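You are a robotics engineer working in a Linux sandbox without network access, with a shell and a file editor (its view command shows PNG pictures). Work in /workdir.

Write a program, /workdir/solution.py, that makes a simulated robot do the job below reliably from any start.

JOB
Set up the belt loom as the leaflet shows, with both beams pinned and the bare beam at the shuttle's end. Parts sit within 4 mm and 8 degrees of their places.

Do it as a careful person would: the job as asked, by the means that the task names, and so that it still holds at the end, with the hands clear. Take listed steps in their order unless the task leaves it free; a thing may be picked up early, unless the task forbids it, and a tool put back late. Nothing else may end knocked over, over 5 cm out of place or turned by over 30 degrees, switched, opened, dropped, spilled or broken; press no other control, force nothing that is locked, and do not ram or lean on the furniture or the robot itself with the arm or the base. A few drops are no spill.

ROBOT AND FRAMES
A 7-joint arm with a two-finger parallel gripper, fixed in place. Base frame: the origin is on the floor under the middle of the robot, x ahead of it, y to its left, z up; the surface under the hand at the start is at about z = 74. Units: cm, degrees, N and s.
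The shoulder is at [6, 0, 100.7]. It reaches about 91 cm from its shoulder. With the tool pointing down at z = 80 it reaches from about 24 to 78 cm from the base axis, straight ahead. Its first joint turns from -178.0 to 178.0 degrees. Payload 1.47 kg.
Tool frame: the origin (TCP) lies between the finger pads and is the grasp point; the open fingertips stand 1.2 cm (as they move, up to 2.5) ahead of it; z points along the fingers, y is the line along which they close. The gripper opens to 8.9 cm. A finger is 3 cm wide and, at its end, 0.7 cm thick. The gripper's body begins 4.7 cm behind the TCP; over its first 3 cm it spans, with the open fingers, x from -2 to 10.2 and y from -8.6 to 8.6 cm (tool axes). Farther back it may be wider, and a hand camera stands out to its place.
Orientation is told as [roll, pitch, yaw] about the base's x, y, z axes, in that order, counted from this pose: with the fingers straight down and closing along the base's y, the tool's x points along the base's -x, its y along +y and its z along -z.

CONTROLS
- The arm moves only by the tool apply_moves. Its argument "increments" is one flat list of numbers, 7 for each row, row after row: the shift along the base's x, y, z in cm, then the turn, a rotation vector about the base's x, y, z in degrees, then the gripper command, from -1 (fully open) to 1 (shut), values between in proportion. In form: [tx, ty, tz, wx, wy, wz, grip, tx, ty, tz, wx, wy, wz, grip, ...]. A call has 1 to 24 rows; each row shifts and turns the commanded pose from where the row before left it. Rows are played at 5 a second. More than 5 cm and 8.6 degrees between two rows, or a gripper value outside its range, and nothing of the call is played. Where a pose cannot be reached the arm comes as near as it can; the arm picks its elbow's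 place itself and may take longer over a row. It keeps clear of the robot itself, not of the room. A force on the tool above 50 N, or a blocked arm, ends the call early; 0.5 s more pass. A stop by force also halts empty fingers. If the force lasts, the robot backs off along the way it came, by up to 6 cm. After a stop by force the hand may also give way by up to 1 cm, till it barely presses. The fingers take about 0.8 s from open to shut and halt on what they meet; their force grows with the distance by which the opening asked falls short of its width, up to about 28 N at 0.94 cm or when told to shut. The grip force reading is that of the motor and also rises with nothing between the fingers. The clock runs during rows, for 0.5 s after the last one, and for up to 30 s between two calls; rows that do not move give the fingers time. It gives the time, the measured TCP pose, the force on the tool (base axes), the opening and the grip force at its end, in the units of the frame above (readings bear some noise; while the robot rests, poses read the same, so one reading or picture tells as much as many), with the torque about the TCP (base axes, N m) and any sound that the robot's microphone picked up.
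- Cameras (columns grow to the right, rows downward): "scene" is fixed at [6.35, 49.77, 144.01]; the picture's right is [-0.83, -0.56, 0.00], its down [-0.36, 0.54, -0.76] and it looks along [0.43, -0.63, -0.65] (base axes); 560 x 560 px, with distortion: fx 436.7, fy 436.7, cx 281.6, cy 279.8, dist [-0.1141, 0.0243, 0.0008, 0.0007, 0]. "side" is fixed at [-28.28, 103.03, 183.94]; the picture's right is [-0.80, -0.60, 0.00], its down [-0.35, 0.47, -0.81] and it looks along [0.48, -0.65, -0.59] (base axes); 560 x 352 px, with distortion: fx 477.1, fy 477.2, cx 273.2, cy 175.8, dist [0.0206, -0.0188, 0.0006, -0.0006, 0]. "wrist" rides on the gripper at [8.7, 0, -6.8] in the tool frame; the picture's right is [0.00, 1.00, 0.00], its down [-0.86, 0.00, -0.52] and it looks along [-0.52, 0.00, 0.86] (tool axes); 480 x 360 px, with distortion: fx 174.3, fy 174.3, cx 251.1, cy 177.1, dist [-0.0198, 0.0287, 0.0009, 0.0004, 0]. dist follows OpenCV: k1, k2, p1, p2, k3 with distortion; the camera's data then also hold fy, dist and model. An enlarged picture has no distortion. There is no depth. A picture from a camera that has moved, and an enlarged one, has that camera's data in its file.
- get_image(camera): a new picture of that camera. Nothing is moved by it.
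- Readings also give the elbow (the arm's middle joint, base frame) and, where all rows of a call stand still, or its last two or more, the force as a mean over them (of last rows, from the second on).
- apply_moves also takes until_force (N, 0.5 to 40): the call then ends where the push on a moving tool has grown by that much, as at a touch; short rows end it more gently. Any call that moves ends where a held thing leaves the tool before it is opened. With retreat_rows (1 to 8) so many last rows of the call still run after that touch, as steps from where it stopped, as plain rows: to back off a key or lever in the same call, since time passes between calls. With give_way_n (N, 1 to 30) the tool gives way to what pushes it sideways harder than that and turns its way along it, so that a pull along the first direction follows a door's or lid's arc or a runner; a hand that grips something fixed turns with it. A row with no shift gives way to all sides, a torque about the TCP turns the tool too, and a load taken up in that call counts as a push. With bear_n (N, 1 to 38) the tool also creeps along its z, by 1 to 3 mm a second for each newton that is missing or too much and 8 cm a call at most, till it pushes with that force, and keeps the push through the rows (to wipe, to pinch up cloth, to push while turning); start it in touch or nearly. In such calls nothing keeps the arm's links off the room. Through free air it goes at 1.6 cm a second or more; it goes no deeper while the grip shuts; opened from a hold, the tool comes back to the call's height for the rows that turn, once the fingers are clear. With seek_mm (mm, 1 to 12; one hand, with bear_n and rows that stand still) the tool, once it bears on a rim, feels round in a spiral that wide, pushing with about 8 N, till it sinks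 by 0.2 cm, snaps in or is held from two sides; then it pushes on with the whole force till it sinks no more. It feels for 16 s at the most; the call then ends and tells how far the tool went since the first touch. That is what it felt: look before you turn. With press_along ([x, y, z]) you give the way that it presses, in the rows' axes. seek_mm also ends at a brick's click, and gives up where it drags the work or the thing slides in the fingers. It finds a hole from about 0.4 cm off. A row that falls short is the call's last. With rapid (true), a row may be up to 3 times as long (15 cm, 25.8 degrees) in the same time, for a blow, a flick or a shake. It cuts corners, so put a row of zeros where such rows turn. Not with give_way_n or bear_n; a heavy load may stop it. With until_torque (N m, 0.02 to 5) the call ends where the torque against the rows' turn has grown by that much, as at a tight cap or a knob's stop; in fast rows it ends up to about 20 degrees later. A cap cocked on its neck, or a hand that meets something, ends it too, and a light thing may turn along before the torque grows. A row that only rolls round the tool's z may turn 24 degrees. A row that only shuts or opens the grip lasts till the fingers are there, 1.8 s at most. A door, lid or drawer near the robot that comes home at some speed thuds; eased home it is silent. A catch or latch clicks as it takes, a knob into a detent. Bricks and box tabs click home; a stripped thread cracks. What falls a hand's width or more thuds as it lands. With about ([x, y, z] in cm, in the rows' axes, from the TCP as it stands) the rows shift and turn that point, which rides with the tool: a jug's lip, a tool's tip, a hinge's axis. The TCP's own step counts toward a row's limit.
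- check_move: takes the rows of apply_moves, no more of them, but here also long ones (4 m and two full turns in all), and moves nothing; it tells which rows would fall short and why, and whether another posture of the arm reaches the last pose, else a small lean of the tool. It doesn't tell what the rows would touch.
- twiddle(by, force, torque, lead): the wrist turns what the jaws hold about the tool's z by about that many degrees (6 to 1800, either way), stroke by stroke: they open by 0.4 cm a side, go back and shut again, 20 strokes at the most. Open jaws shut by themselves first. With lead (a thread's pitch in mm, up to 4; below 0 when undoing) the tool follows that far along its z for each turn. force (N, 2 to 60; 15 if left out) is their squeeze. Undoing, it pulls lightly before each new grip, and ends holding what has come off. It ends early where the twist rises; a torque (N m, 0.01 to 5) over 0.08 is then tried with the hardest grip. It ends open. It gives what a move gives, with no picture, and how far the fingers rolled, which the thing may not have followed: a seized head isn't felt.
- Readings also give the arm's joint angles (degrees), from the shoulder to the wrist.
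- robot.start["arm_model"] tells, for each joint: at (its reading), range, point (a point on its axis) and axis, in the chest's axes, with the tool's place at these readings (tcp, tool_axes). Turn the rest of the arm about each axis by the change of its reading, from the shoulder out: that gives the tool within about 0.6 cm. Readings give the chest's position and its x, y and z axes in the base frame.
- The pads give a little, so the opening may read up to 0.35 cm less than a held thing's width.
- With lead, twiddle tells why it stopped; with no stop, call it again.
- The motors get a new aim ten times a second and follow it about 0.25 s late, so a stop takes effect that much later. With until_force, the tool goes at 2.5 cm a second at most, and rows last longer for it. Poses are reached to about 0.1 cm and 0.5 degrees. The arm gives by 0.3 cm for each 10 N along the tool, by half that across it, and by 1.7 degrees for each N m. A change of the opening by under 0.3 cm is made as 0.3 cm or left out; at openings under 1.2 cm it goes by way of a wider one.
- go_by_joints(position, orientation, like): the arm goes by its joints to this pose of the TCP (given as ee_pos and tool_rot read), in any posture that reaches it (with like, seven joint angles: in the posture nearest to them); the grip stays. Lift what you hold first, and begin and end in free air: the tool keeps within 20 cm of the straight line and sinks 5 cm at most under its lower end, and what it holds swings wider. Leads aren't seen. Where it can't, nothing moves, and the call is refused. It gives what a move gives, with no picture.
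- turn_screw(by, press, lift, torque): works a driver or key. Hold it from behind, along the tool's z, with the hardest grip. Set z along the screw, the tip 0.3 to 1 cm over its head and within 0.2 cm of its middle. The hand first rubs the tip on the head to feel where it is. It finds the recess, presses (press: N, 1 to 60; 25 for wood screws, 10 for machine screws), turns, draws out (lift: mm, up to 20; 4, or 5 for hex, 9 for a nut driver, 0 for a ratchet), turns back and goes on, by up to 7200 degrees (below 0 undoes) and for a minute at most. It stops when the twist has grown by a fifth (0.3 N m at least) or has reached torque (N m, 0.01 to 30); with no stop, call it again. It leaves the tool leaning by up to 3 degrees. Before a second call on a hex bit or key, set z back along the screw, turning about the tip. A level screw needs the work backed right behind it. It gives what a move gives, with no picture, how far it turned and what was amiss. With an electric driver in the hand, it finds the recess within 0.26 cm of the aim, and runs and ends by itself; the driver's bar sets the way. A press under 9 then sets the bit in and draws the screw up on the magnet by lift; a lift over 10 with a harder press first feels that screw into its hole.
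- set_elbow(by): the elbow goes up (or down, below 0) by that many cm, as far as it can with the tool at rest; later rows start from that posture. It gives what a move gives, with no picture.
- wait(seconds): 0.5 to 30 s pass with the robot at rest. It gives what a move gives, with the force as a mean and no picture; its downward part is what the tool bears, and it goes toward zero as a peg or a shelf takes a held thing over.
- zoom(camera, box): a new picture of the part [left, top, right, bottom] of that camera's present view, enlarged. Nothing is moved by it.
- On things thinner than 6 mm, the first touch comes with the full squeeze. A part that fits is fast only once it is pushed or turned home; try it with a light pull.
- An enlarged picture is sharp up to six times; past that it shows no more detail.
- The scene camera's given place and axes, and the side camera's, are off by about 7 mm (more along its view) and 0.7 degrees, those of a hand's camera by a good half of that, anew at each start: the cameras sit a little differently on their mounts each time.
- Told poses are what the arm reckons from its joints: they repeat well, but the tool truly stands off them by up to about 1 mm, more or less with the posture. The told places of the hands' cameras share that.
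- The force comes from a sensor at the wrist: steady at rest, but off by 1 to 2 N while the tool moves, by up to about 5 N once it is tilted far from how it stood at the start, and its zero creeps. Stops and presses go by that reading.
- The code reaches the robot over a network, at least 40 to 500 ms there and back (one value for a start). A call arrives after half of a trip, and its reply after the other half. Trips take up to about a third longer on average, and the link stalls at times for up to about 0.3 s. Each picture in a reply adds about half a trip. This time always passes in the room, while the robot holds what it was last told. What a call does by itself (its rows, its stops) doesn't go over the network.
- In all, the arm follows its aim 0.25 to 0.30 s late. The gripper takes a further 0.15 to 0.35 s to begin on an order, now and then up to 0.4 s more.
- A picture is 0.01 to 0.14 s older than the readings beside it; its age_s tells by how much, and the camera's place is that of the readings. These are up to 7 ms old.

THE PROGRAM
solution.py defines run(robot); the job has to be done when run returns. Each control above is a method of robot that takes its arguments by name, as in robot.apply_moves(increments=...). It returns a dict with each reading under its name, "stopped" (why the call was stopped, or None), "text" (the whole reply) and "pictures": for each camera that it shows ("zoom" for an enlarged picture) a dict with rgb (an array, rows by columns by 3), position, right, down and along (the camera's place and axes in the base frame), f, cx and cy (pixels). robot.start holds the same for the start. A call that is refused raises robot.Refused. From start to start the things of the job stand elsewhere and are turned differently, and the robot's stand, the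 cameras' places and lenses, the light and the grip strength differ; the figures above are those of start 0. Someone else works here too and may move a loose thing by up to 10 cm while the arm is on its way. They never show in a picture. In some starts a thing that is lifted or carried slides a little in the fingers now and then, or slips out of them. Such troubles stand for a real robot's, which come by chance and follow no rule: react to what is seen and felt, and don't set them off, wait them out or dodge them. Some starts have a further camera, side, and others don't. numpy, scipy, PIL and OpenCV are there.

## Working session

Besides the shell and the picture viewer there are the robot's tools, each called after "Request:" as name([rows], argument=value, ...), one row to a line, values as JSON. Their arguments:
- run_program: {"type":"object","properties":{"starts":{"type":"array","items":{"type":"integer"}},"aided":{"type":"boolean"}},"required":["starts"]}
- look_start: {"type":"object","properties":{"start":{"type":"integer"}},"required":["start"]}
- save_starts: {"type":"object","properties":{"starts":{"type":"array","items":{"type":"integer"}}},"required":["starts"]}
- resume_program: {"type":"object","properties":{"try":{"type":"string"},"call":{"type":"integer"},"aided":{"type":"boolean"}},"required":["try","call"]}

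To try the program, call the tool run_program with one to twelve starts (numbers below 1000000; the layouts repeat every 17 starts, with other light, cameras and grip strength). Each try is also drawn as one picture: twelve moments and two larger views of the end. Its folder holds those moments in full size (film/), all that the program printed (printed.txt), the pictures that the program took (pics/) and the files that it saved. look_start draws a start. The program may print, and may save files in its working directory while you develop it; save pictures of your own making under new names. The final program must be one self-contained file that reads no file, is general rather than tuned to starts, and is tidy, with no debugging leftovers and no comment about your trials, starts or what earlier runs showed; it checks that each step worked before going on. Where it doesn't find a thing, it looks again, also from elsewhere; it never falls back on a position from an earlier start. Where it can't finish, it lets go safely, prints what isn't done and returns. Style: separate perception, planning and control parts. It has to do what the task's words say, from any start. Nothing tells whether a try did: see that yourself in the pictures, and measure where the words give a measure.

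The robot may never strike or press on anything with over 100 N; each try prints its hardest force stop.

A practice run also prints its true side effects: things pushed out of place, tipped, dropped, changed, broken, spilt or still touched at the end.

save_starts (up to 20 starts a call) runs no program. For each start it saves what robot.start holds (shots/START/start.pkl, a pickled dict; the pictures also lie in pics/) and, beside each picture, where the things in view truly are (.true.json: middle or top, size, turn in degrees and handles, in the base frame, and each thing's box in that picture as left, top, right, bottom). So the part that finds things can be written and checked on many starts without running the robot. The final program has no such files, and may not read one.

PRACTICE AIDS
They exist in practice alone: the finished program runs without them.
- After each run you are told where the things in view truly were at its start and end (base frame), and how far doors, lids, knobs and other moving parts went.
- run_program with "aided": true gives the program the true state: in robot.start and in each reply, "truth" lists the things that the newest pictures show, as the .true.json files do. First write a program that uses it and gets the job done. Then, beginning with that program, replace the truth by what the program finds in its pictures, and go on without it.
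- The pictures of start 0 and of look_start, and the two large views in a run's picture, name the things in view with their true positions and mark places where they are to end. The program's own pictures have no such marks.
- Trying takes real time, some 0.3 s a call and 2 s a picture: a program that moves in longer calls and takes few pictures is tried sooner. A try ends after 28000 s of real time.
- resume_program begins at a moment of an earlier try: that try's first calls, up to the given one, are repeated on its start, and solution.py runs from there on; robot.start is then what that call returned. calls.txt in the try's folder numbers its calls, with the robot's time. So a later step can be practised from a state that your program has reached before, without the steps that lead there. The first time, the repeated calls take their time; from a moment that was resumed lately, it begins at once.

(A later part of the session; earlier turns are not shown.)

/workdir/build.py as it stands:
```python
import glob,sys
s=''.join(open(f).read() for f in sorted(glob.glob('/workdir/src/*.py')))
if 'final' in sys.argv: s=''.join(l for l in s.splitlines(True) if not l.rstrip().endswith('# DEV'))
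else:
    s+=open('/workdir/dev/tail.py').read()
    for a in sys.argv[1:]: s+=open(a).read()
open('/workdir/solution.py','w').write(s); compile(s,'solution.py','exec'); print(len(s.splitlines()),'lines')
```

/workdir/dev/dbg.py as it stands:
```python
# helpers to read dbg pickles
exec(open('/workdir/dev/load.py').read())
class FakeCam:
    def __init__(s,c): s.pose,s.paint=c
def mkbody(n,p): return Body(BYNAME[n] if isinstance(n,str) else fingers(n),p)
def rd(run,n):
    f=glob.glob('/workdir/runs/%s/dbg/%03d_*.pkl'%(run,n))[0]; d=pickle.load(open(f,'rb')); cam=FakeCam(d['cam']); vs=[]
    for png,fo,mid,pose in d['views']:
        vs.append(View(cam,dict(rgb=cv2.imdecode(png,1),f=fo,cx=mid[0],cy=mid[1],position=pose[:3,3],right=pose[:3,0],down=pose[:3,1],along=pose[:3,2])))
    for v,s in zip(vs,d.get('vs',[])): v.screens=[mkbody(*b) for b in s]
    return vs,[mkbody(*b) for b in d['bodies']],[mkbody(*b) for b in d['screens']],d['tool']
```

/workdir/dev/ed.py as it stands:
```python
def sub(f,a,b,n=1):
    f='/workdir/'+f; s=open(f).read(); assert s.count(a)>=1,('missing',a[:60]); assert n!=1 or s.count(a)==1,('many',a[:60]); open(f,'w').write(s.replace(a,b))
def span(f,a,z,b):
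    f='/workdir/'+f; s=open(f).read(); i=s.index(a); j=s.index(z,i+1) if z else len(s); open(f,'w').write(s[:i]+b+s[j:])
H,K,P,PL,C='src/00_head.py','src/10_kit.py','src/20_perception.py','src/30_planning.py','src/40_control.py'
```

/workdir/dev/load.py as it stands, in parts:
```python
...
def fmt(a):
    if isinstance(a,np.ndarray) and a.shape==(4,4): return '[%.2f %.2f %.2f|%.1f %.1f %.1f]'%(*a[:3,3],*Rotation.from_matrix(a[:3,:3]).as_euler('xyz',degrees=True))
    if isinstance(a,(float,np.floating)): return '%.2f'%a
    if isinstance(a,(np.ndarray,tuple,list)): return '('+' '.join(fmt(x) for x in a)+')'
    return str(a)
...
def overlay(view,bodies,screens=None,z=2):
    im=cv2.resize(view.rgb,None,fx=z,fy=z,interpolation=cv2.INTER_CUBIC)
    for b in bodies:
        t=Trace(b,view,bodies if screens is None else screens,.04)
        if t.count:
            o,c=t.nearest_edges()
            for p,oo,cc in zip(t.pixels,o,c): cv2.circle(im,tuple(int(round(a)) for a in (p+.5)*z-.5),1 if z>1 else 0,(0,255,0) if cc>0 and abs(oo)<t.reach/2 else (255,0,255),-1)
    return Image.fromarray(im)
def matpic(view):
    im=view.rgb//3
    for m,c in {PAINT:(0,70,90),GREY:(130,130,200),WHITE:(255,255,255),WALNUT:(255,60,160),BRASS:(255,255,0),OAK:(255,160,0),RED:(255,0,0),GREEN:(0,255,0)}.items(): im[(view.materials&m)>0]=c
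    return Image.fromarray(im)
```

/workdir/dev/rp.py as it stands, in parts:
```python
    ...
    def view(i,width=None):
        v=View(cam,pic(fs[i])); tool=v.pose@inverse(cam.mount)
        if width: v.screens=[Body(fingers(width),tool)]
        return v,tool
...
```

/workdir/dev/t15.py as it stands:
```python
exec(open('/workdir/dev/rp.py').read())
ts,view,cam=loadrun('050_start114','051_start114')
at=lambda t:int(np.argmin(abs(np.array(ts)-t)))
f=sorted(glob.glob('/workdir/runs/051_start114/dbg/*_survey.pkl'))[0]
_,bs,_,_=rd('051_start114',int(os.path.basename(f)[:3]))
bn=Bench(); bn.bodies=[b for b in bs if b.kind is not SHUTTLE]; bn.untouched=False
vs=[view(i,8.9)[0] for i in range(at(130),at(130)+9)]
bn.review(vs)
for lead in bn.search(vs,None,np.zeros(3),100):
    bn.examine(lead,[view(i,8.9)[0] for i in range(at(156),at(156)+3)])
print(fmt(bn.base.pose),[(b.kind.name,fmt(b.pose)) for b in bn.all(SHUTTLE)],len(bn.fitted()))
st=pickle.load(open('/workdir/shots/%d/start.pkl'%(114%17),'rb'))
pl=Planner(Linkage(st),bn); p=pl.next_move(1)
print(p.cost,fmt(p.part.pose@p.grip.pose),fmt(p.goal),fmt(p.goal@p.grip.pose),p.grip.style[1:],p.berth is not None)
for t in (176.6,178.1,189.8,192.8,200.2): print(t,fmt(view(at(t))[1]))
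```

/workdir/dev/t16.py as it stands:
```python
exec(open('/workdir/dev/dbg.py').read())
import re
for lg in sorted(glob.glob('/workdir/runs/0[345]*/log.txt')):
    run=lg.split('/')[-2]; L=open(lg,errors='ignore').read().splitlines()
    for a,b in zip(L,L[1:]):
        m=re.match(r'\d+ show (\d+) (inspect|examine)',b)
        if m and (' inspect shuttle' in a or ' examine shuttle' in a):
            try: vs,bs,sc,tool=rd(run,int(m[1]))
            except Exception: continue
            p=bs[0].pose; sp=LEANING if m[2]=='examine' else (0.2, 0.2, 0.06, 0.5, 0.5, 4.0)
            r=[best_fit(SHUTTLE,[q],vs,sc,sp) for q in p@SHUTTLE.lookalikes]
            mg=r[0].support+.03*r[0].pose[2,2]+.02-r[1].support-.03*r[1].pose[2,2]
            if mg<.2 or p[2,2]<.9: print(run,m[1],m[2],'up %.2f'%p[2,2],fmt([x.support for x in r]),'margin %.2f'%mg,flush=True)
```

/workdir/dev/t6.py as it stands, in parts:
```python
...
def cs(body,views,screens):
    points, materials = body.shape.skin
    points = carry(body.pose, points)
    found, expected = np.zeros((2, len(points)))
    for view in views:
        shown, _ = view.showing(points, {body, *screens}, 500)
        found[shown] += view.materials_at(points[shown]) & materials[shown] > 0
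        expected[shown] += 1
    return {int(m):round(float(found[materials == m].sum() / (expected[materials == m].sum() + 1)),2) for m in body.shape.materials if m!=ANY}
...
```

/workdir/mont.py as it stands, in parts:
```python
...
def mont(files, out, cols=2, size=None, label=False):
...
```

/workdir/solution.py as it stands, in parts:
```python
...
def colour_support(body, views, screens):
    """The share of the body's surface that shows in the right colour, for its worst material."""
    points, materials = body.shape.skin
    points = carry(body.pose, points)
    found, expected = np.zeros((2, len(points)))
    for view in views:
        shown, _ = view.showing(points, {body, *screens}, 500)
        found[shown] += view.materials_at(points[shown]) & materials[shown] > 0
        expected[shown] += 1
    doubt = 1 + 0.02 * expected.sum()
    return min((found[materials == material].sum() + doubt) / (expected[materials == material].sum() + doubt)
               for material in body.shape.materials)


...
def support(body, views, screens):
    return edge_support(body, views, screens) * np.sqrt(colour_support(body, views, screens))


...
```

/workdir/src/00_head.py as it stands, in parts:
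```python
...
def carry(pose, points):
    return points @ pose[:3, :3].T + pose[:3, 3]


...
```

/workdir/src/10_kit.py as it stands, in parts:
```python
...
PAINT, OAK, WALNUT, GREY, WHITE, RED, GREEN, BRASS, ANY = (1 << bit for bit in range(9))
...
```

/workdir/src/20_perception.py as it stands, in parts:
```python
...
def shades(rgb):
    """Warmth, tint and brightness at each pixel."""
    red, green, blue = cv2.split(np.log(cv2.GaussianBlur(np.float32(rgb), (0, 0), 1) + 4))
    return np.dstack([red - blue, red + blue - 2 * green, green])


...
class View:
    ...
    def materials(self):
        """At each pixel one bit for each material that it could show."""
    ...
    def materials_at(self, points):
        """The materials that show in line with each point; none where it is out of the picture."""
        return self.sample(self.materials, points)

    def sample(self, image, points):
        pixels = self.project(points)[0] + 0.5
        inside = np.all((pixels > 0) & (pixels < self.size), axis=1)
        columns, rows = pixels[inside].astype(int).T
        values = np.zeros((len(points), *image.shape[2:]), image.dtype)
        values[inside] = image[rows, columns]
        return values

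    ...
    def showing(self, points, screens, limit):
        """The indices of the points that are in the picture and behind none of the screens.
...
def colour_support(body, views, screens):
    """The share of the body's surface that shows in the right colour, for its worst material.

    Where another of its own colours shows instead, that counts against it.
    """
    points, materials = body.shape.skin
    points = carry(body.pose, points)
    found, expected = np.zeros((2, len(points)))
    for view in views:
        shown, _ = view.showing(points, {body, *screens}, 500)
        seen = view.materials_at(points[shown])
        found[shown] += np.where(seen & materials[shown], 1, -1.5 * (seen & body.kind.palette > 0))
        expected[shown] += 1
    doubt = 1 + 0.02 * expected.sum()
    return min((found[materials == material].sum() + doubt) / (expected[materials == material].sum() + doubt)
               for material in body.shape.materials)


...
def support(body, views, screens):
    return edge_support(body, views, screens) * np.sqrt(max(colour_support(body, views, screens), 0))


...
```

```bash
cd /workdir && kill -- -$(cat /tmp/bash_jobs.1000/be3c9b186a9c/pid); python3 - <<'E'
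exec(open('dev/ed.py').read())
sub(P,'''    """The share of the body's surface that shows in the right colour, for its worst material.

    Where another of its own colours shows instead, that counts against it.
    """
''','''    """The share of the body's surface that shows in the right colour, for its worst material."""
''')
sub(P,"""        seen = view.materials_at(points[shown])
        found[shown] += np.where(seen & materials[shown], 1, -1.5 * (seen & body.kind.palette > 0))
""","""        found[shown] += view.materials_at(points[shown]) & materials[shown] > 0
""")
sub(P,"""np.sqrt(max(colour_support(body, views, screens), 0))""","""np.sqrt(colour_support(body, views, screens))""")
E
diff -r src keep/src_050
cat > dev/t17.py <<'E'
exec(open('/workdir/dev/dbg.py').read())
ims=[]
for run,n in (('035_start67',107),('038_start76',68),('034_start67',61),('048_start113',112),('051_start114',74),('035_start76',117)):
    vs,bs,sc,tool=rd(run,n); b=bs[0]; pts,mat=b.shape.skin; pts=carry(b.pose,pts)
    for v in vs[:3]:
        sh,_=v.showing(pts,{b,*sc},5000); g=sh[mat[sh]==GREEN]
        if not len(g): continue
        c=v.sample(shades(v.rgb),pts[g])-v.camera.paint
        print(run,n,len(g),'green %.2f'%np.mean(v.materials_at(pts[g])&GREEN>0),*[fmt(x) for x in np.percentile(c,[10,50,90],axis=0).T])
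    ims+=[overlay(vs[0],[]),matpic(vs[0])]
mont(ims,'/tmp/a.png',4,380)
E
python3 dev/t17.py
```

```text
diff -r src/10_kit.py keep/src_050/10_kit.py
118c118
< SHUTTLE = Kind('shuttle', shuttle_shape(), 1, [UPRIGHT, (90, 0, 0), (0, 90, 0), (0, 152, 0)], [(0, 180, 0)])
---
> SHUTTLE = Kind('shuttle', shuttle_shape(), 1, [UPRIGHT, (90, 0, 0), (0, 90, 0), (0, 152, 0)])
diff -r src/20_perception.py keep/src_050/20_perception.py
818,819c818,819
<         note('base', difference(base.pose, before), edge_support(base, views, screens))  # DEV
<         return edge_support(base, views, screens) > 0.48
---
>         note('base', difference(base.pose, before), support(base, views, screens))  # DEV
>         return support(base, views, screens) > 0.42
035_start67 107 62 green 0.00 (0.56 0.72 0.90) (-0.07 0.15 0.33) (-0.35 -0.15 0.19)
035_start67 107 106 green 0.74 (0.03 0.68 0.91) (-0.68 -0.26 0.19) (-0.72 -0.60 -0.24)
035_start67 107 105 green 0.68 (0.03 0.69 0.89) (-0.63 -0.02 0.21) (-0.65 -0.28 0.12)
038_start76 68 76 green 0.41 (0.32 0.63 0.81) (-0.37 0.17 0.28) (-0.37 0.05 0.17)
038_start76 68 105 green 0.72 (0.02 0.67 0.87) (-0.61 -0.13 0.22) (-0.72 -0.53 -0.16)
038_start76 68 106 green 0.76 (0.01 0.71 0.88) (-0.65 -0.03 0.19) (-0.72 -0.36 -0.03)
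034_start67 61 106 green 0.69 (-0.01 0.26 0.92) (-0.70 -0.47 0.24) (-0.62 -0.44 -0.04)
034_start67 61 106 green 0.89 (-0.01 0.19 0.86) (-0.69 -0.52 0.15) (-0.83 -0.54 -0.25)
034_start67 61 105 green 0.83 (-0.01 0.60 0.79) (-0.73 -0.22 0.17) (-0.80 -0.33 0.02)
048_start113 112 46 green 0.00 (0.65 0.77 0.86) (0.32 0.33 0.37) (-0.04 0.06 0.22)
048_start113 112 106 green 0.83 (0.00 0.56 0.90) (-0.68 -0.28 0.18) (-0.75 -0.58 -0.30)
048_start113 112 106 green 0.77 (0.01 0.69 0.83) (-0.66 -0.08 0.20) (-0.67 -0.27 0.16)
051_start114 74 105 green 0.84 (0.06 0.67 0.91) (-0.66 -0.23 0.18) (-0.88 -0.56 -0.23)
051_start114 74 106 green 0.78 (0.11 0.74 0.92) (-0.60 -0.09 0.21) (-0.84 -0.69 -0.38)
051_start114 74 106 green 0.85 (0.03 0.53 0.86) (-0.59 -0.24 0.19) (-0.45 -0.31 0.01)
035_start76 117 106 green 0.67 (-0.03 0.24 0.87) (-0.73 -0.54 0.24) (-0.93 -0.64 -0.13)
035_start76 117 106 green 0.91 (-0.02 0.13 0.87) (-0.71 -0.58 0.14) (-0.91 -0.65 -0.43)
035_start76 117 105 green 0.83 (-0.01 0.57 0.87) (-0.70 -0.26 0.18) (-0.77 -0.26 0.07)
```

View /tmp/a.png

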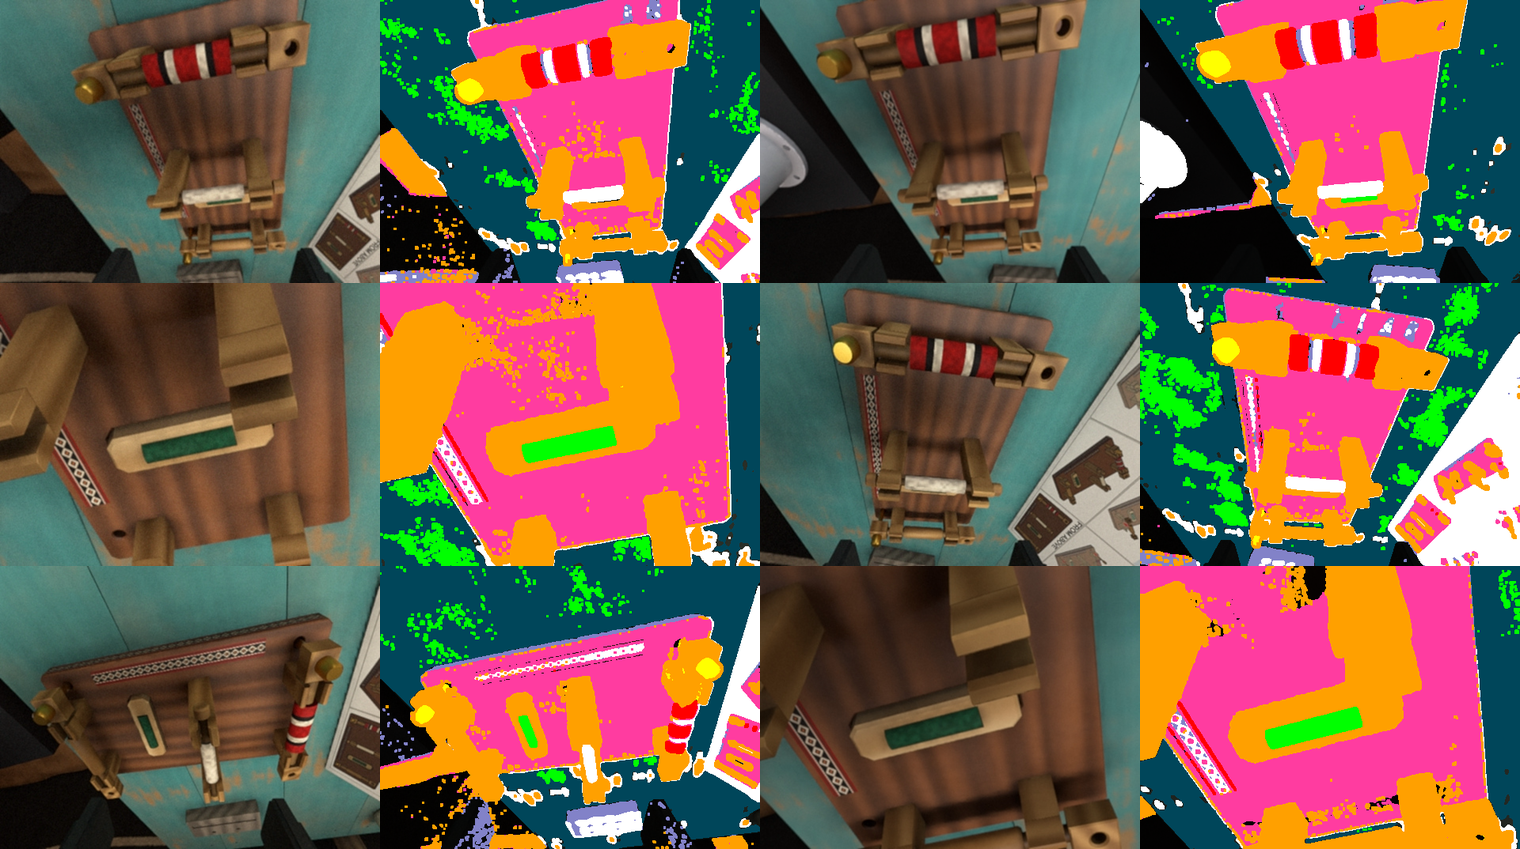

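```bash
cd /workdir && python3 - <<'E'
exec(open('dev/ed.py').read())
sub(P,'''    """The share of the body's surface that shows in the right colour, for its worst material."""
''','''    """The share of the body's surface that shows in the right colour, for its worst material.

    Where its yarn shows in place of its wood, that counts against it.
    """
''')
sub(P,"""        found[shown] += view.materials_at(points[shown]) & materials[shown] > 0
""","""        seen = view.materials_at(points[shown])
        found[shown] += np.where(seen & materials[shown], 1, -2 * (seen & body.kind.palette & (RED | GREEN) > 0))
""")
sub(P,"""np.sqrt(colour_support(body, views, screens))""","""np.sqrt(max(colour_support(body, views, screens), 0))""")
E
(timeout 500 python3 dev/t1.py 1 19 20 24 26 27 30 31 32 33 > /tmp/after 2>&1 &) ; python3 dev/t16.py > /tmp/o2; grep 'up 1.00\|up 0.9' /tmp/o2; echo; grep 'margin -\|margin 0.0' /tmp/o2;  V=examine,found python3 dev/t15.py | head -4
```

```text
035_start67 107 inspect up 1.00 (0.53 0.45) margin 0.16
048_start114 168 inspect up 1.00 (0.02 0.02) margin 0.08

033_start60 10 inspect up -0.87 (0.00 0.25) margin -0.29
033_start71 7 inspect up -0.88 (0.20 0.18) margin -0.01
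033_start72 16 inspect up -0.88 (0.21 0.11) margin 0.07
033_start72 26 examine up 0.01 (0.18 0.12) margin 0.08
033_start72 28 examine up 0.01 (0.11 0.06) margin 0.07
033_start72 31 examine up -0.61 (0.13 0.07) margin 0.04
033_start72 32 examine up -0.80 (0.17 0.05) margin 0.09
034_start67 60 inspect up -0.97 (0.02 0.36) margin -0.38
034_start68 9 inspect up -0.00 (0.11 0.05) margin 0.07
034_start69 9 inspect up 0.00 (0.29 0.26) margin 0.05
034_start69 12 inspect up 0.00 (0.00 0.19) margin -0.17
034_start69 13 inspect up 0.00 (0.00 0.00) margin 0.02
048_start111 6 examine up -0.88 (0.34 0.73) margin -0.42
048_start111 8 inspect up -0.87 (0.36 0.34) margin -0.01
048_start111 9 inspect up -0.87 (0.34 0.39) margin -0.08
048_start111 11 inspect up -0.88 (0.00 0.00) margin -0.03
048_start114 168 inspect up 1.00 (0.02 0.02) margin 0.08
found shuttle [36.64 -10.74 77.64|179.8 -28.2 -6.5] 0.55
examine shuttle [36.64 -10.74 77.64|179.8 -28.2 -6.5] 0.55 [36.39 -10.94 77.51|0.1 12.0 -6.7] 0.66 0.71
[41.98 -11.76 75.25|0.0 -0.0 172.2] [('shuttle', '[36.39 -10.94 77.51|0.1 12.0 -6.7]')] 0
1.9436420892795814 [36.88 -11.01 79.86|-168.0 -0.1 83.2] [36.53 -11.01 77.11|0.0 -0.0 172.2] [36.53 -11.01 79.51|180.0 -0.0 -97.8] (2.8, (0, 0), 0.1) True
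```

```bash
cd /workdir && sleep 100; for f in before after; do grep -o '^[0-9]* \|red w [0-9.]*\|shutt [0-9.]*\|LEAD [a-z]* [0-9.]*' /tmp/$f | tr '\n' ' '; echo; done; cp -r src keep/src_052; python3 build.py; df -h /workdir | tail -1
```

```text
1  red w 0.65 shutt 0.60 19  red w 0.77 shutt 0.72 20  red w 0.75 shutt 0.67 24  red w 0.79 shutt 0.71 26  LEAD short  LEAD short  red w 0.80 shutt 0.78 27  LEAD short  LEAD short  red w 0.67 shutt 0.62 30  red w 0.75 shutt 0.70 31  LEAD shuttle 0.48 LEAD shuttle 0.48 LEAD shuttle 0.35 LEAD shuttle 0.34 LEAD shuttle 0.33 LEAD shuttle 0.33 LEAD shuttle 0.30 LEAD shuttle 0.29 LEAD shuttle 0.26 LEAD short  LEAD short  LEAD short  LEAD short  LEAD short  red w 0.61 32  LEAD shuttle 0.56 LEAD shuttle 0.49 LEAD shuttle 0.43 LEAD shuttle 0.38 LEAD shuttle 0.33 LEAD short  LEAD short  LEAD short  LEAD short  LEAD short  LEAD short  LEAD short  red w 0.65 33  LEAD short  LEAD short  LEAD short  red w 0.70 shutt 0.67 

2257 lines
/dev/vda        252G  4.7G   77G   6% /
```

Request:
run_program(starts=[122,123,124,125,126,127,128,129,130,131,132,133], aided=true)

```text
start 122: the program ran to its end; ended at 646 s after 459 calls; force stops 0; side effects: none; picture: runs/052_start122/film.png
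truly, at the start (base frame, cm): loom base middle [48.5, 3.0, 75.3], turned 11.0 degrees; short post middle [66.8, 26.1, 77.8], turned -36.0 degrees; short post middle [43.4, 19.1, 77.8], turned 66.0 degrees; short post middle [65.2, 18.8, 77.8], turned 15.0 degrees; short post middle [68.3, 43.3, 77.8], turned 37.0 degrees; tall post middle [59.1, 31.1, 80.8], turned -93.0 degrees; tall post middle [58.8, 25.1, 80.8], turned -93.0 degrees; red warp beam middle [55.5, -12.8, 75.2], turned -90.0 degrees; bare beam middle [60.4, -17.6, 75.2], turned -90.0 degrees; heddle rod middle [67.7, -32.0, 77.9], turned -107.0 degrees; brass pin middle [63.6, -34.9, 78.9], turned -107.0 degrees; brass pin middle [69.4, -36.7, 78.9], turned -107.0 degrees; weaving shuttle middle [40.0, 41.1, 75.2], turned 116.0 degrees; pin rack middle [67.2, -33.4, 75.8], turned -107.0 degrees
truly, at the end (base frame, cm): loom base middle [48.5, 3.0, 75.3], turned 11.0 degrees; short post middle [62.7, 0.9, 78.8], turned -169.0 degrees; short post middle [34.3, 5.2, 78.8], turned -169.0 degrees; short post middle [36.1, -4.2, 78.8], turned 11.0 degrees; short post middle [60.8, 10.4, 78.8], turned 11.0 degrees; tall post middle [46.9, -2.2, 80.8], turned 11.0 degrees; tall post middle [45.1, 7.3, 80.8], turned 11.0 degrees; red warp beam middle [35.2, 0.4, 81.0], turned -169.0 degrees; bare beam middle [61.8, 5.6, 81.0], turned 11.0 degrees; heddle rod middle [46.0, 2.6, 84.8], turned -169.0 degrees; brass pin middle [36.7, -7.2, 79.7], turned -54.0 degrees; brass pin middle [63.3, -2.0, 79.7], turned -34.0 degrees; weaving shuttle middle [53.9, 4.0, 77.2], turned -169.0 degrees; leaflet middle [83.8, 7.0, 87.3], turned -93.0 degrees; pin rack middle [67.2, -33.4, 75.8], turned -107.0 degrees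; post rack middle [56.1, 31.2, 75.3], turned -93.0 degrees

start 123: the program ran to its end; ended at 618 s after 434 calls; force stops 0; side effects: none; picture: runs/052_start123/film.png
truly, at the start (base frame, cm): loom base middle [48.4, 5.2, 75.3], turned -5.0 degrees; short post middle [61.1, 47.6, 77.8], turned -160.0 degrees; short post middle [42.2, 39.5, 77.8], turned 6.0 degrees; short post middle [46.8, 44.6, 77.8], turned 84.0 degrees; short post middle [63.4, 43.2, 77.8], turned -178.0 degrees; tall post middle [56.6, 29.8, 80.8], turned -99.0 degrees; tall post middle [55.7, 23.8, 80.8], turned -99.0 degrees; red warp beam middle [60.0, -8.8, 75.2], turned -89.0 degrees; bare beam middle [51.3, -14.1, 75.2], turned -90.0 degrees; heddle rod middle [63.0, -29.5, 77.9], turned -96.0 degrees; brass pin middle [59.6, -33.1, 78.9], turned -96.0 degrees; brass pin middle [65.5, -33.8, 78.9], turned -96.0 degrees; weaving shuttle middle [39.4, 27.7, 75.2], turned 150.0 degrees; post rack middle [53.6, 30.2, 75.3], turned -99.0 degrees
truly, at the end (base frame, cm): loom base middle [48.4, 5.2, 75.3], turned -5.0 degrees; short post middle [62.3, 8.8, 78.8], turned -5.0 degrees; short post middle [34.6, 1.5, 78.8], turned -5.0 degrees; short post middle [35.4, 11.1, 78.8], turned 175.0 degrees; short post middle [61.5, -0.7, 78.8], turned -4.0 degrees; tall post middle [46.4, 10.2, 80.8], turned 175.0 degrees; tall post middle [45.6, 0.6, 80.8], turned -5.0 degrees; red warp beam middle [35.0, 6.3, 81.0], turned -5.0 degrees; bare beam middle [61.9, 4.0, 81.0], turned -4.0 degrees; heddle rod middle [46.0, 5.4, 84.8], turned 175.0 degrees; brass pin middle [34.3, -1.5, 79.7], turned -36.0 degrees; brass pin middle [61.4, -3.8, 79.7], turned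 -141.0 degrees; weaving shuttle middle [54.0, 4.7, 77.2], turned -5.0 degrees; pin rack middle [62.8, -31.0, 75.8], turned -96.0 degrees; post rack middle [53.6, 30.2, 75.3], turned -99.0 degrees; leaflet middle [89.4, 1.6, 87.3], turned -90.0 degrees

start 124: the program ran to its end; ended at 917 s after 582 calls; force stops 0; side effects: none; picture: runs/052_start124/film.png
truly, at the start (base frame, cm): loom base middle [54.8, -4.3, 75.3], turned -88.0 degrees; short post middle [71.5, 24.3, 77.8], turned -131.0 degrees; short post middle [43.2, 32.4, 77.8], turned 72.0 degrees; short post middle [33.2, 12.8, 77.8], turned -148.0 degrees; short post middle [65.3, 16.2, 77.8], turned -55.0 degrees; tall post middle [58.9, 25.7, 80.8], turned -93.0 degrees; tall post middle [58.6, 19.7, 80.8], turned -93.0 degrees; red warp beam middle [40.6, -26.5, 75.2], turned -87.0 degrees; bare beam middle [55.1, -31.9, 75.2], turned -91.0 degrees; heddle rod middle [56.2, -40.2, 77.9], turned -81.0 degrees; brass pin middle [53.9, -44.6, 78.9], turned -81.0 degrees; brass pin middle [59.8, -43.7, 78.9], turned -81.0 degrees; weaving shuttle middle [33.4, -4.2, 75.2], turned -14.0 degrees; post rack middle [55.9, 25.9, 75.3], turned -93.0 degrees
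truly, at the end (base frame, cm): loom base middle [54.8, -4.3, 75.3], turned -88.0 degrees; short post middle [60.1, -17.6, 78.8], turned -87.0 degrees; short post middle [50.5, -18.0, 78.8], turned -88.0 degrees; short post middle [49.5, 9.0, 78.8], turned -88.0 degrees; short post middle [59.1, 9.3, 78.8], turned -88.0 degrees; tall post middle [59.5, -1.6, 80.8], turned -88.0 degrees; tall post middle [49.9, -2.1, 80.8], turned -88.0 degrees; red warp beam middle [54.3, 9.2, 81.0], turned -88.0 degrees; bare beam middle [55.3, -17.8, 81.0], turned 92.0 degrees; heddle rod middle [54.7, -1.9, 84.8], turned -88.0 degrees; brass pin middle [46.5, 8.9, 79.7], turned -42.0 degrees; brass pin middle [47.5, -18.1, 79.7], turned -22.0 degrees; weaving shuttle middle [55.0, -9.9, 77.2], turned -88.0 degrees; leaflet middle [81.9, -3.9, 87.3], turned -101.0 degrees; pin rack middle [56.4, -41.7, 75.8], turned -81.0 degrees; post rack middle [55.9, 25.9, 75.3], turned -93.0 degrees

start 125: the program ran to its end; ended at 696 s after 447 calls; force stops 0; side effects: none; picture: runs/052_start125/film.png
truly, at the start (base frame, cm): loom base middle [50.6, 6.7, 75.3], turned -91.0 degrees; short post middle [69.4, 35.9, 77.8], turned -82.0 degrees; short post middle [63.9, 13.2, 77.8], turned 150.0 degrees; short post middle [41.3, 33.3, 77.8], turned 51.0 degrees; short post middle [34.5, 15.1, 77.8], turned 139.0 degrees; tall post middle [55.0, 34.0, 80.8], turned -90.0 degrees; tall post middle [55.0, 28.0, 80.8], turned -90.0 degrees; red warp beam middle [53.1, -14.3, 75.2], turned -83.0 degrees; bare beam middle [48.0, -20.9, 75.2], turned -88.0 degrees; heddle rod middle [44.7, -29.1, 77.9], turned -83.0 degrees; brass pin middle [42.2, -33.4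, 78.9], turned -83.0 degrees; brass pin middle [48.1, -32.7, 78.9], turned -83.0 degrees; weaving shuttle middle [29.0, 28.1, 75.2], turned -124.0 degrees; post rack middle [52.0, 34.0, 75.3], turned -90.0 degrees
truly, at the end (base frame, cm): loom base middle [50.1, 5.6, 75.3], turned -89.0 degrees; short post middle [54.8, 19.2, 78.8], turned -89.0 degrees; short post middle [45.1, 19.1, 78.8], turned -89.0 degrees; short post middle [45.5, -7.9, 78.8], turned -89.0 degrees; short post middle [55.1, -7.8, 78.8], turned 91.0 degrees; tall post middle [54.9, 8.2, 80.8], turned -89.0 degrees; tall post middle [45.3, 8.1, 80.8], turned -88.0 degrees; red warp beam middle [49.9, 19.2, 81.0], turned 91.0 degrees; bare beam middle [50.3, -7.8, 81.0], turned -89.0 degrees; heddle rod middle [50.1, 8.2, 84.8], turned -89.0 degrees; brass pin middle [42.1, 19.2, 79.7], turned -113.0 degrees; brass pin middle [42.4, -8.0, 79.7], turned 92.0 degrees; weaving shuttle middle [50.3, 0.2, 77.2], turned 91.0 degrees; leaflet middle [77.1, 9.4, 87.3], turned -89.0 degrees; pin rack middle [44.9, -30.6, 75.8], turned -83.0 degrees; post rack middle [52.0, 34.0, 75.3], turned -90.0 degrees

start 126: the program ran to its end; ended at 690 s after 515 calls; force stops 0; side effects: none; picture: runs/052_start126/film.png
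truly, at the start (base frame, cm): loom base middle [50.3, -9.5, 75.3], turned -91.0 degrees; short post middle [60.1, 13.9, 77.8], turned -123.0 degrees; short post middle [25.1, -1.6, 77.8], turned -161.0 degrees; short post middle [30.9, -0.6, 77.8], turned 23.0 degrees; short post middle [61.5, 24.0, 77.8], turned -54.0 degrees; tall post middle [51.2, 22.9, 80.8], turned -100.0 degrees; tall post middle [50.1, 17.0, 80.8], turned -100.0 degrees; red warp beam middle [42.6, -31.6, 75.2], turned -97.0 degrees; bare beam middle [45.5, -39.2, 75.2], turned -99.0 degrees; heddle rod middle [58.8, -47.7, 77.9], turned -101.0 degrees; brass pin middle [55.1, -51.0, 78.9], turned -101.0 degrees; brass pin middle [61.0, -52.2, 78.9], turned -101.0 degrees; weaving shuttle middle [33.6, 22.0, 75.2], turned -123.0 degrees; post rack middle [48.2, 23.5, 75.3], turned -100.0 degrees; leaflet middle [76.6, -6.8, 87.3], turned -83.0 degrees
truly, at the end (base frame, cm): loom base middle [50.1, -9.6, 75.3], turned -91.0 degrees; short post middle [54.8, -23.1, 78.8], turned -91.0 degrees; short post middle [45.1, -23.0, 78.8], turned -90.0 degrees; short post middle [55.0, 3.9, 78.8], turned 89.0 degrees; short post middle [45.4, 4.0, 78.8], turned -91.0 degrees; tall post middle [45.3, -7.0, 80.8], turned 89.0 degrees; tall post middle [54.9, -7.1, 80.8], turned -91.0 degrees; red warp beam middle [50.2, 4.0, 81.0], turned -91.0 degrees; bare beam middle [49.9, -23.1, 81.0], turned -90.0 degrees; heddle rod middle [50.1, -7.1, 84.8], turned 89.0 degrees; brass pin middle [42.4, 4.1, 79.7], turned -14.0 degrees; brass pin middle [42.1, -23.0, 79.7], turned 18.0 degrees; weaving shuttle middle [50.1, -15.0, 77.2], turned 90.0 degrees; leaflet middle [76.6, -6.8, 87.3], turned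 -83.0 degrees; pin rack middle [58.5, -49.2, 75.8], turned -101.0 degrees; post rack middle [48.2, 23.5, 75.3], turned -100.0 degrees

start 127: the program ran to its end; ended at 630 s after 442 calls; force stops 0; side effects: none; picture: runs/052_start127/film.png
truly, at the start (base frame, cm): loom base middle [36.5, -5.6, 75.3], turned -92.0 degrees; short post middle [61.6, 14.0, 77.8], turned 153.0 degrees; short post middle [55.1, -0.6, 77.8], turned -64.0 degrees; short post middle [50.4, 2.4, 77.8], turned 92.0 degrees; short post middle [61.7, 30.6, 77.8], turned -9.0 degrees; tall post middle [52.7, 24.3, 80.8], turned -79.0 degrees; tall post middle [53.8, 18.4, 80.8], turned -79.0 degrees; red warp beam middle [49.6, -26.2, 75.2], turned -84.0 degrees; bare beam middle [50.4, -33.6, 75.2], turned -90.0 degrees; heddle rod middle [42.8, -44.4, 77.9], turned -107.0 degrees; brass pin middle [38.7, -47.3, 78.9], turned -107.0 degrees; brass pin middle [44.5, -49.1, 78.9], turned -107.0 degrees; weaving shuttle middle [35.5, 22.7, 75.2], turned -59.0 degrees; pin rack middle [42.4, -45.8, 75.8], turned -107.0 degrees
truly, at the end (base frame, cm): loom base middle [36.3, -5.8, 75.3], turned -92.0 degrees; short post middle [40.5, -19.5, 78.8], turned -92.0 degrees; short post middle [30.9, -19.1, 78.8], turned 88.0 degrees; short post middle [41.6, 7.5, 78.8], turned 87.0 degrees; short post middle [32.0, 7.9, 78.8], turned 88.0 degrees; tall post middle [31.6, -3.0, 80.8], turned -92.0 degrees; tall post middle [41.2, -3.5, 80.8], turned -90.0 degrees; red warp beam middle [36.8, 7.7, 81.0], turned -92.0 degrees; bare beam middle [35.7, -19.3, 81.0], turned -92.0 degrees; heddle rod middle [36.4, -3.3, 84.8], turned -92.0 degrees; brass pin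 middle [29.0, 8.0, 79.7], turned 19.0 degrees; brass pin middle [28.0, -18.9, 79.7], turned 46.0 degrees; weaving shuttle middle [36.1, -11.3, 77.2], turned -92.0 degrees; pin rack middle [42.4, -45.8, 75.8], turned -107.0 degrees; post rack middle [49.7, 23.7, 75.3], turned -79.0 degrees

start 128: the program ran to its end; ended at 636 s after 462 calls; force stops 0; side effects: none; picture: runs/052_start128/film.png
truly, at the start (base frame, cm): loom base middle [45.4, -10.6, 75.3], turned 160.0 degrees; short post middle [67.5, 25.5, 77.8], turned 132.0 degrees; short post middle [48.8, 35.1, 77.8], turned -150.0 degrees; short post middle [62.7, 31.9, 75.1], turned -16.0 degrees; short post middle [67.4, 12.2, 77.8], turned -125.0 degrees; tall post middle [58.1, 17.1, 80.8], turned -82.0 degrees; tall post middle [58.9, 11.2, 80.8], turned -82.0 degrees; red warp beam middle [41.2, -29.6, 75.2], turned 86.0 degrees; bare beam middle [48.1, -37.2, 75.2], turned -92.0 degrees; heddle rod middle [50.5, -47.4, 77.9], turned -58.0 degrees; brass pin middle [50.0, -52.4, 78.9], turned -58.0 degrees; brass pin middle [55.1, -49.2, 78.9], turned -58.0 degrees; weaving shuttle middle [38.7, 19.8, 75.2], turned 48.0 degrees; post rack middle [55.1, 16.7, 75.3], turned -82.0 degrees
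truly, at the end (base frame, cm): loom base middle [45.4, -10.6, 75.3], turned 160.0 degrees; short post middle [56.4, -19.8, 78.8], turned -21.0 degrees; short post middle [59.8, -10.8, 78.8], turned -20.0 degrees; short post middle [31.1, -10.4, 78.8], turned -20.0 degrees; short post middle [34.5, -1.4, 78.8], turned -21.0 degrees; tall post middle [49.4, -7.0, 80.8], turned 159.0 degrees; tall post middle [46.1, -16.0, 80.8], turned 160.0 degrees; red warp beam middle [58.1, -15.3, 81.0], turned 160.0 degrees; bare beam middle [32.8, -6.0, 81.0], turned 160.0 degrees; heddle rod middle [47.8, -11.5, 84.8], turned -20.0 degrees; brass pin middle [60.8, -8.0, 79.7], turned 83.0 degrees; brass pin middle [35.5, 1.3, 79.7], turned -160.0 degrees; weaving shuttle middle [40.3, -8.6, 77.2], turned -20.0 degrees; pin rack middle [51.2, -48.7, 75.8], turned -58.0 degrees; leaflet middle [81.6, -9.4, 87.3], turned -88.0 degrees; post rack middle [55.1, 16.7, 75.3], turned -82.0 degrees

start 129: the program ran to its end; ended at 821 s after 590 calls; force stops 0; side effects: none; picture: runs/052_start129/film.png
truly, at the start (base frame, cm): loom base middle [41.8, 3.9, 75.3], turned -157.0 degrees; short post middle [47.0, 44.6, 75.2], turned 89.0 degrees; short post middle [59.2, 31.9, 77.8], turned -111.0 degrees; short post middle [60.5, 22.9, 77.8], turned 121.0 degrees; short post middle [70.8, 34.2, 77.8], turned -88.0 degrees; tall post middle [52.1, 30.3, 80.8], turned -85.0 degrees; tall post middle [52.6, 24.3, 80.8], turned -85.0 degrees; red warp beam middle [37.0, -20.4, 75.2], turned -110.0 degrees; bare beam middle [48.0, -27.5, 75.2], turned -90.0 degrees; heddle rod middle [42.5, -37.7, 77.9], turned -123.0 degrees; brass pin middle [37.8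, -39.5, 78.9], turned -123.0 degrees; brass pin middle [42.8, -42.7, 78.9], turned -123.0 degrees; weaving shuttle middle [31.3, 27.4, 75.2], turned 21.0 degrees; post rack middle [49.1, 30.1, 75.3], turned -85.0 degrees
truly, at the end (base frame, cm): loom base middle [41.3, 3.6, 75.3], turned -158.0 degrees; short post middle [27.0, 3.0, 78.8], turned 22.0 degrees; short post middle [52.0, 13.1, 78.8], turned -158.0 degrees; short post middle [55.6, 4.3, 78.8], turned -158.0 degrees; short post middle [30.6, -6.0, 78.8], turned 22.0 degrees; tall post middle [45.4, 0.1, 80.8], turned -158.0 degrees; tall post middle [41.8, 9.0, 80.8], turned -158.0 degrees; red warp beam middle [53.8, 8.7, 81.0], turned -158.0 degrees; bare beam middle [28.9, -1.5, 81.0], turned -158.0 degrees; heddle rod middle [43.6, 4.6, 84.8], turned -158.0 degrees; brass pin middle [50.9, 15.9, 79.7], turned 33.0 degrees; brass pin middle [25.9, 5.7, 79.7], turned 135.0 degrees; weaving shuttle middle [36.2, 1.5, 77.2], turned -158.0 degrees; leaflet middle [76.6, -7.6, 87.3], turned -88.0 degrees; post rack middle [49.1, 30.1, 75.3], turned -85.0 degrees; pin rack middle [41.6, -39.0, 75.8], turned -123.0 degrees

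start 130: the program ran to its end; ended at 622 s after 474 calls; force stops 0; side effects: none; picture: runs/052_start130/film.png
truly, at the start (base frame, cm): loom base middle [55.3, 4.8, 75.3], turned -91.0 degrees; short post middle [38.9, 31.5, 77.8], turned -152.0 degrees; short post middle [69.4, 14.1, 77.8], turned 129.0 degrees; short post middle [40.3, -9.9, 77.8], turned 44.0 degrees; short post middle [35.0, 25.1, 77.8], turned -19.0 degrees; tall post middle [64.3, 36.5, 80.8], turned -110.0 degrees; tall post middle [62.3, 30.9, 80.8], turned -110.0 degrees; red warp beam middle [60.6, -17.6, 75.2], turned -87.0 degrees; bare beam middle [60.2, -22.7, 75.2], turned -86.0 degrees; heddle rod middle [50.8, -31.8, 77.9], turned -108.0 degrees; brass pin middle [46.7, -34.6, 78.9], turned -108.0 degrees; brass pin middle [52.4, -36.5, 78.9], turned -108.0 degrees; weaving shuttle middle [39.8, 15.0, 75.2], turned 164.0 degrees; pin rack middle [50.3, -33.2, 75.8], turned -108.0 degrees
truly, at the end (base frame, cm): loom base middle [55.3, 4.7, 75.3], turned -91.0 degrees; short post middle [60.4, 18.1, 78.8], turned 89.0 degrees; short post middle [59.8, -9.0, 78.8], turned -91.0 degrees; short post middle [50.2, -8.7, 78.8], turned 89.0 degrees; short post middle [50.8, 18.3, 78.8], turned -91.0 degrees; tall post middle [60.2, 7.0, 80.8], turned -91.0 degrees; tall post middle [50.5, 7.2, 80.8], turned -91.0 degrees; red warp beam middle [55.6, 18.1, 81.0], turned -91.0 degrees; bare beam middle [54.9, -8.9, 81.0], turned -91.0 degrees; heddle rod middle [55.4, 7.2, 84.8], turned -91.0 degrees; brass pin middle [47.8, 18.3, 79.7], turned -18.0 degrees; brass pin middle [47.1, -8.7, 79.7], turned 127.0 degrees; weaving shuttle middle [55.2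, -0.8, 77.2], turned 88.0 degrees; leaflet middle [84.4, 5.3, 87.3], turned -90.0 degrees; pin rack middle [50.3, -33.2, 75.8], turned -108.0 degrees

start 131: the program ran to its end; ended at 619 s after 462 calls; force stops 0; side effects: none; picture: runs/052_start131/film.png
truly, at the start (base frame, cm): loom base middle [42.0, -11.7, 75.3], turned 172.0 degrees; short post middle [58.3, 34.6, 77.8], turned 95.0 degrees; short post middle [29.6, 27.6, 77.8], turned -58.0 degrees; short post middle [32.1, 12.0, 77.8], turned -2.0 degrees; short post middle [52.5, 30.2, 77.8], turned 167.0 degrees; tall post middle [54.8, 14.6, 80.8], turned -95.0 degrees; tall post middle [54.2, 8.6, 80.8], turned -95.0 degrees; red warp beam middle [49.1, -27.3, 75.2], turned -91.0 degrees; bare beam middle [50.5, -35.1, 75.2], turned -85.0 degrees; heddle rod middle [41.4, -41.9, 77.9], turned -91.0 degrees; brass pin middle [38.3, -45.8, 78.9], turned -91.0 degrees; brass pin middle [44.3, -45.9, 78.9], turned -91.0 degrees; weaving shuttle middle [32.3, 18.9, 75.2], turned -105.0 degrees; pin rack middle [41.3, -43.4, 75.8], turned -91.0 degrees
truly, at the end (base frame, cm): loom base middle [41.7, -11.6, 75.3], turned 172.0 degrees; short post middle [27.7, -14.5, 78.8], turned -8.0 degrees; short post middle [55.7, -8.7, 78.8], turned -8.0 degrees; short post middle [54.4, -18.2, 78.8], turned 174.0 degrees; short post middle [29.0, -5.0, 78.8], turned -8.0 degrees; tall post middle [44.8, -7.2, 80.8], turned -8.0 degrees; tall post middle [43.5, -16.7, 80.8], turned 172.0 degrees; red warp beam middle [55.1, -13.4, 81.0], turned 172.0 degrees; bare beam middle [28.3, -9.8, 81.0], turned -8.0 degrees; heddle rod middle [44.2, -11.9, 84.8], turned 172.0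 degrees; brass pin middle [56.2, -5.7, 79.7], turned 160.0 degrees; brass pin middle [29.4, -2.1, 79.7], turned -38.0 degrees; weaving shuttle middle [36.3, -10.8, 77.2], turned 172.0 degrees; pin rack middle [41.3, -43.4, 75.8], turned -91.0 degrees; leaflet middle [73.7, -11.3, 87.3], turned -92.0 degrees; post rack middle [51.8, 14.9, 75.3], turned -95.0 degrees

start 132: the program ran to its end; ended at 690 s after 480 calls; force stops 0; side effects: none; picture: runs/052_start132/film.png
truly, at the start (base frame, cm): loom base middle [49.7, -8.0, 75.3], turned -24.0 degrees; short post middle [35.5, 13.4, 77.8], turned 45.0 degrees; short post middle [77.6, 24.7, 77.8], turned -98.0 degrees; short post middle [69.0, 12.5, 77.8], turned 52.0 degrees; short post middle [57.8, 34.0, 77.8], turned 44.0 degrees; tall post middle [61.1, 18.9, 80.8], turned -88.0 degrees; tall post middle [61.4, 12.9, 80.8], turned -88.0 degrees; red warp beam middle [55.4, -30.0, 75.2], turned -91.0 degrees; bare beam middle [59.0, -39.1, 75.2], turned -94.0 degrees; heddle rod middle [48.6, -48.1, 77.9], turned -96.0 degrees; brass pin middle [45.2, -51.8, 78.9], turned -96.0 degrees; brass pin middle [51.2, -52.4, 78.9], turned -96.0 degrees; weaving shuttle middle [44.7, 27.0, 75.2], turned -155.0 degrees; pin rack middle [48.4, -49.6, 75.8], turned -96.0 degrees
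truly, at the end (base frame, cm): loom base middle [49.7, -7.7, 75.3], turned -22.0 degrees; short post middle [35.4, -7.2, 78.8], turned -21.0 degrees; short post middle [64.1, -8.3, 78.8], turned 158.0 degrees; short post middle [60.5, -17.2, 78.8], turned -22.0 degrees; short post middle [39.0, 1.8, 78.8], turned -22.0 degrees; tall post middle [45.6, -11.2, 80.8], turned 158.0 degrees; tall post middle [49.2, -2.4, 80.8], turned 158.0 degrees; red warp beam middle [37.3, -2.6, 81.0], turned -22.0 degrees; bare beam middle [62.3, -12.8, 81.0], turned -22.0 degrees; heddle rod middle [47.5, -6.8, 84.8], turned -22.0 degrees; brass pin middle [34.3, -9.8, 79.7], turned 73.0 degrees; brass pin middle [59.3, -20.0, 79.7], turned 157.0 degrees; weaving shuttle middle [54.9, -9.7, 77.2], turned -22.0 degrees; leaflet middle [83.5, -6.3, 87.3], turned -95.0 degrees; post rack middle [58.1, 18.7, 75.3], turned -88.0 degrees; pin rack middle [48.4, -49.6, 75.8], turned -96.0 degrees

start 133: the program ran to its end; ended at 706 s after 474 calls; force stops 0; side effects: none; picture: runs/052_start133/film.png
truly, at the start (base frame, cm): loom base middle [46.7, -1.4, 75.3], turned -173.0 degrees; short post middle [54.2, 50.9, 77.8], turned -77.0 degrees; short post middle [31.4, 19.8, 77.8], turned -159.0 degrees; short post middle [45.6, 17.3, 75.2], turned 26.0 degrees; short post middle [34.7, 34.6, 77.8], turned -13.0 degrees; tall post middle [60.8, 24.7, 80.8], turned -87.0 degrees; tall post middle [61.0, 18.7, 80.8], turned -87.0 degrees; red warp beam middle [46.8, -17.6, 75.2], turned -94.0 degrees; bare beam middle [46.6, -23.3, 75.2], turned -86.0 degrees; heddle rod middle [49.2, -33.8, 77.9], turned -122.0 degrees; brass pin middle [44.5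, -35.6, 78.9], turned -122.0 degrees; brass pin middle [49.6, -38.8, 78.9], turned -122.0 degrees; weaving shuttle middle [42.2, 21.7, 75.2], turned -87.0 degrees; pin rack middle [48.4, -35.1, 75.8], turned -122.0 degrees
truly, at the end (base frame, cm): loom base middle [46.7, -1.4, 75.3], turned -173.0 degrees; short post middle [32.7, 1.8, 78.8], turned 7.0 degrees; short post middle [59.6, 4.9, 78.8], turned 7.0 degrees; short post middle [33.9, -7.7, 78.8], turned -174.0 degrees; short post middle [60.7, -4.6, 78.8], turned 7.0 degrees; tall post middle [48.6, 3.7, 80.8], turned 7.0 degrees; tall post middle [49.8, -5.9, 80.8], turned 7.0 degrees; red warp beam middle [60.1, 0.2, 81.0], turned -173.0 degrees; bare beam middle [33.3, -3.0, 81.0], turned -173.0 degrees; heddle rod middle [49.2, -1.2, 84.8], turned 6.0 degrees; brass pin middle [59.2, 7.9, 79.7], turned -95.0 degrees; brass pin middle [32.4, 4.7, 79.7], turned 66.0 degrees; weaving shuttle middle [41.3, -2.0, 77.2], turned 7.0 degrees; pin rack middle [48.4, -35.1, 75.8], turned -122.0 degrees; leaflet middle [78.1, 0.0, 87.3], turned -87.0 degrees; post rack middle [57.8, 24.5, 75.3], turned -87.0 degrees
```

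```bash
cd /workdir && python3 build.py final && cp solution.py keep/solution_052.py; grep -o '^[0-9]* \|red w [0-9.]*\|shutt [0-9.]*\|LEAD shuttle 0.[45][0-9]' /tmp/after | tr '\n' ' '; echo; for r in $(seq 122 133); do echo "== $r $(grep -ac ' final ' runs/052_start$r/log.txt) finals, seeks $(grep -ac ' seek ' runs/052_start$r/log.txt) $(cat runs/052_start$r/printed.txt)"; grep -a 'SETB\|doubt\|Error' runs/052_start$r/log.txt | cut -c1-100; done
```

```text
2184 lines

== 122 12 finals, seeks 0 
== 123 12 finals, seeks 2 
== 124 12 finals, seeks 2 
147 SETBACK the short post slipped out of the fingers
== 125 12 finals, seeks 5 
== 126 12 finals, seeks 3 
376 SETBACK the red warp beam is not where it was seen
610 SETBACK the heddle rod slipped out of the fingers
== 127 12 finals, seeks 4 
== 128 12 finals, seeks 1 
== 129 12 finals, seeks 5 
241 doubt False
444 SETBACK the red warp beam slipped out of the fingers
505 SETBACK the red warp beam slipped out of the fingers
== 130 12 finals, seeks 6 
== 131 12 finals, seeks 2 
== 132 12 finals, seeks 2 
262 doubt False
== 133 12 finals, seeks 0 
```

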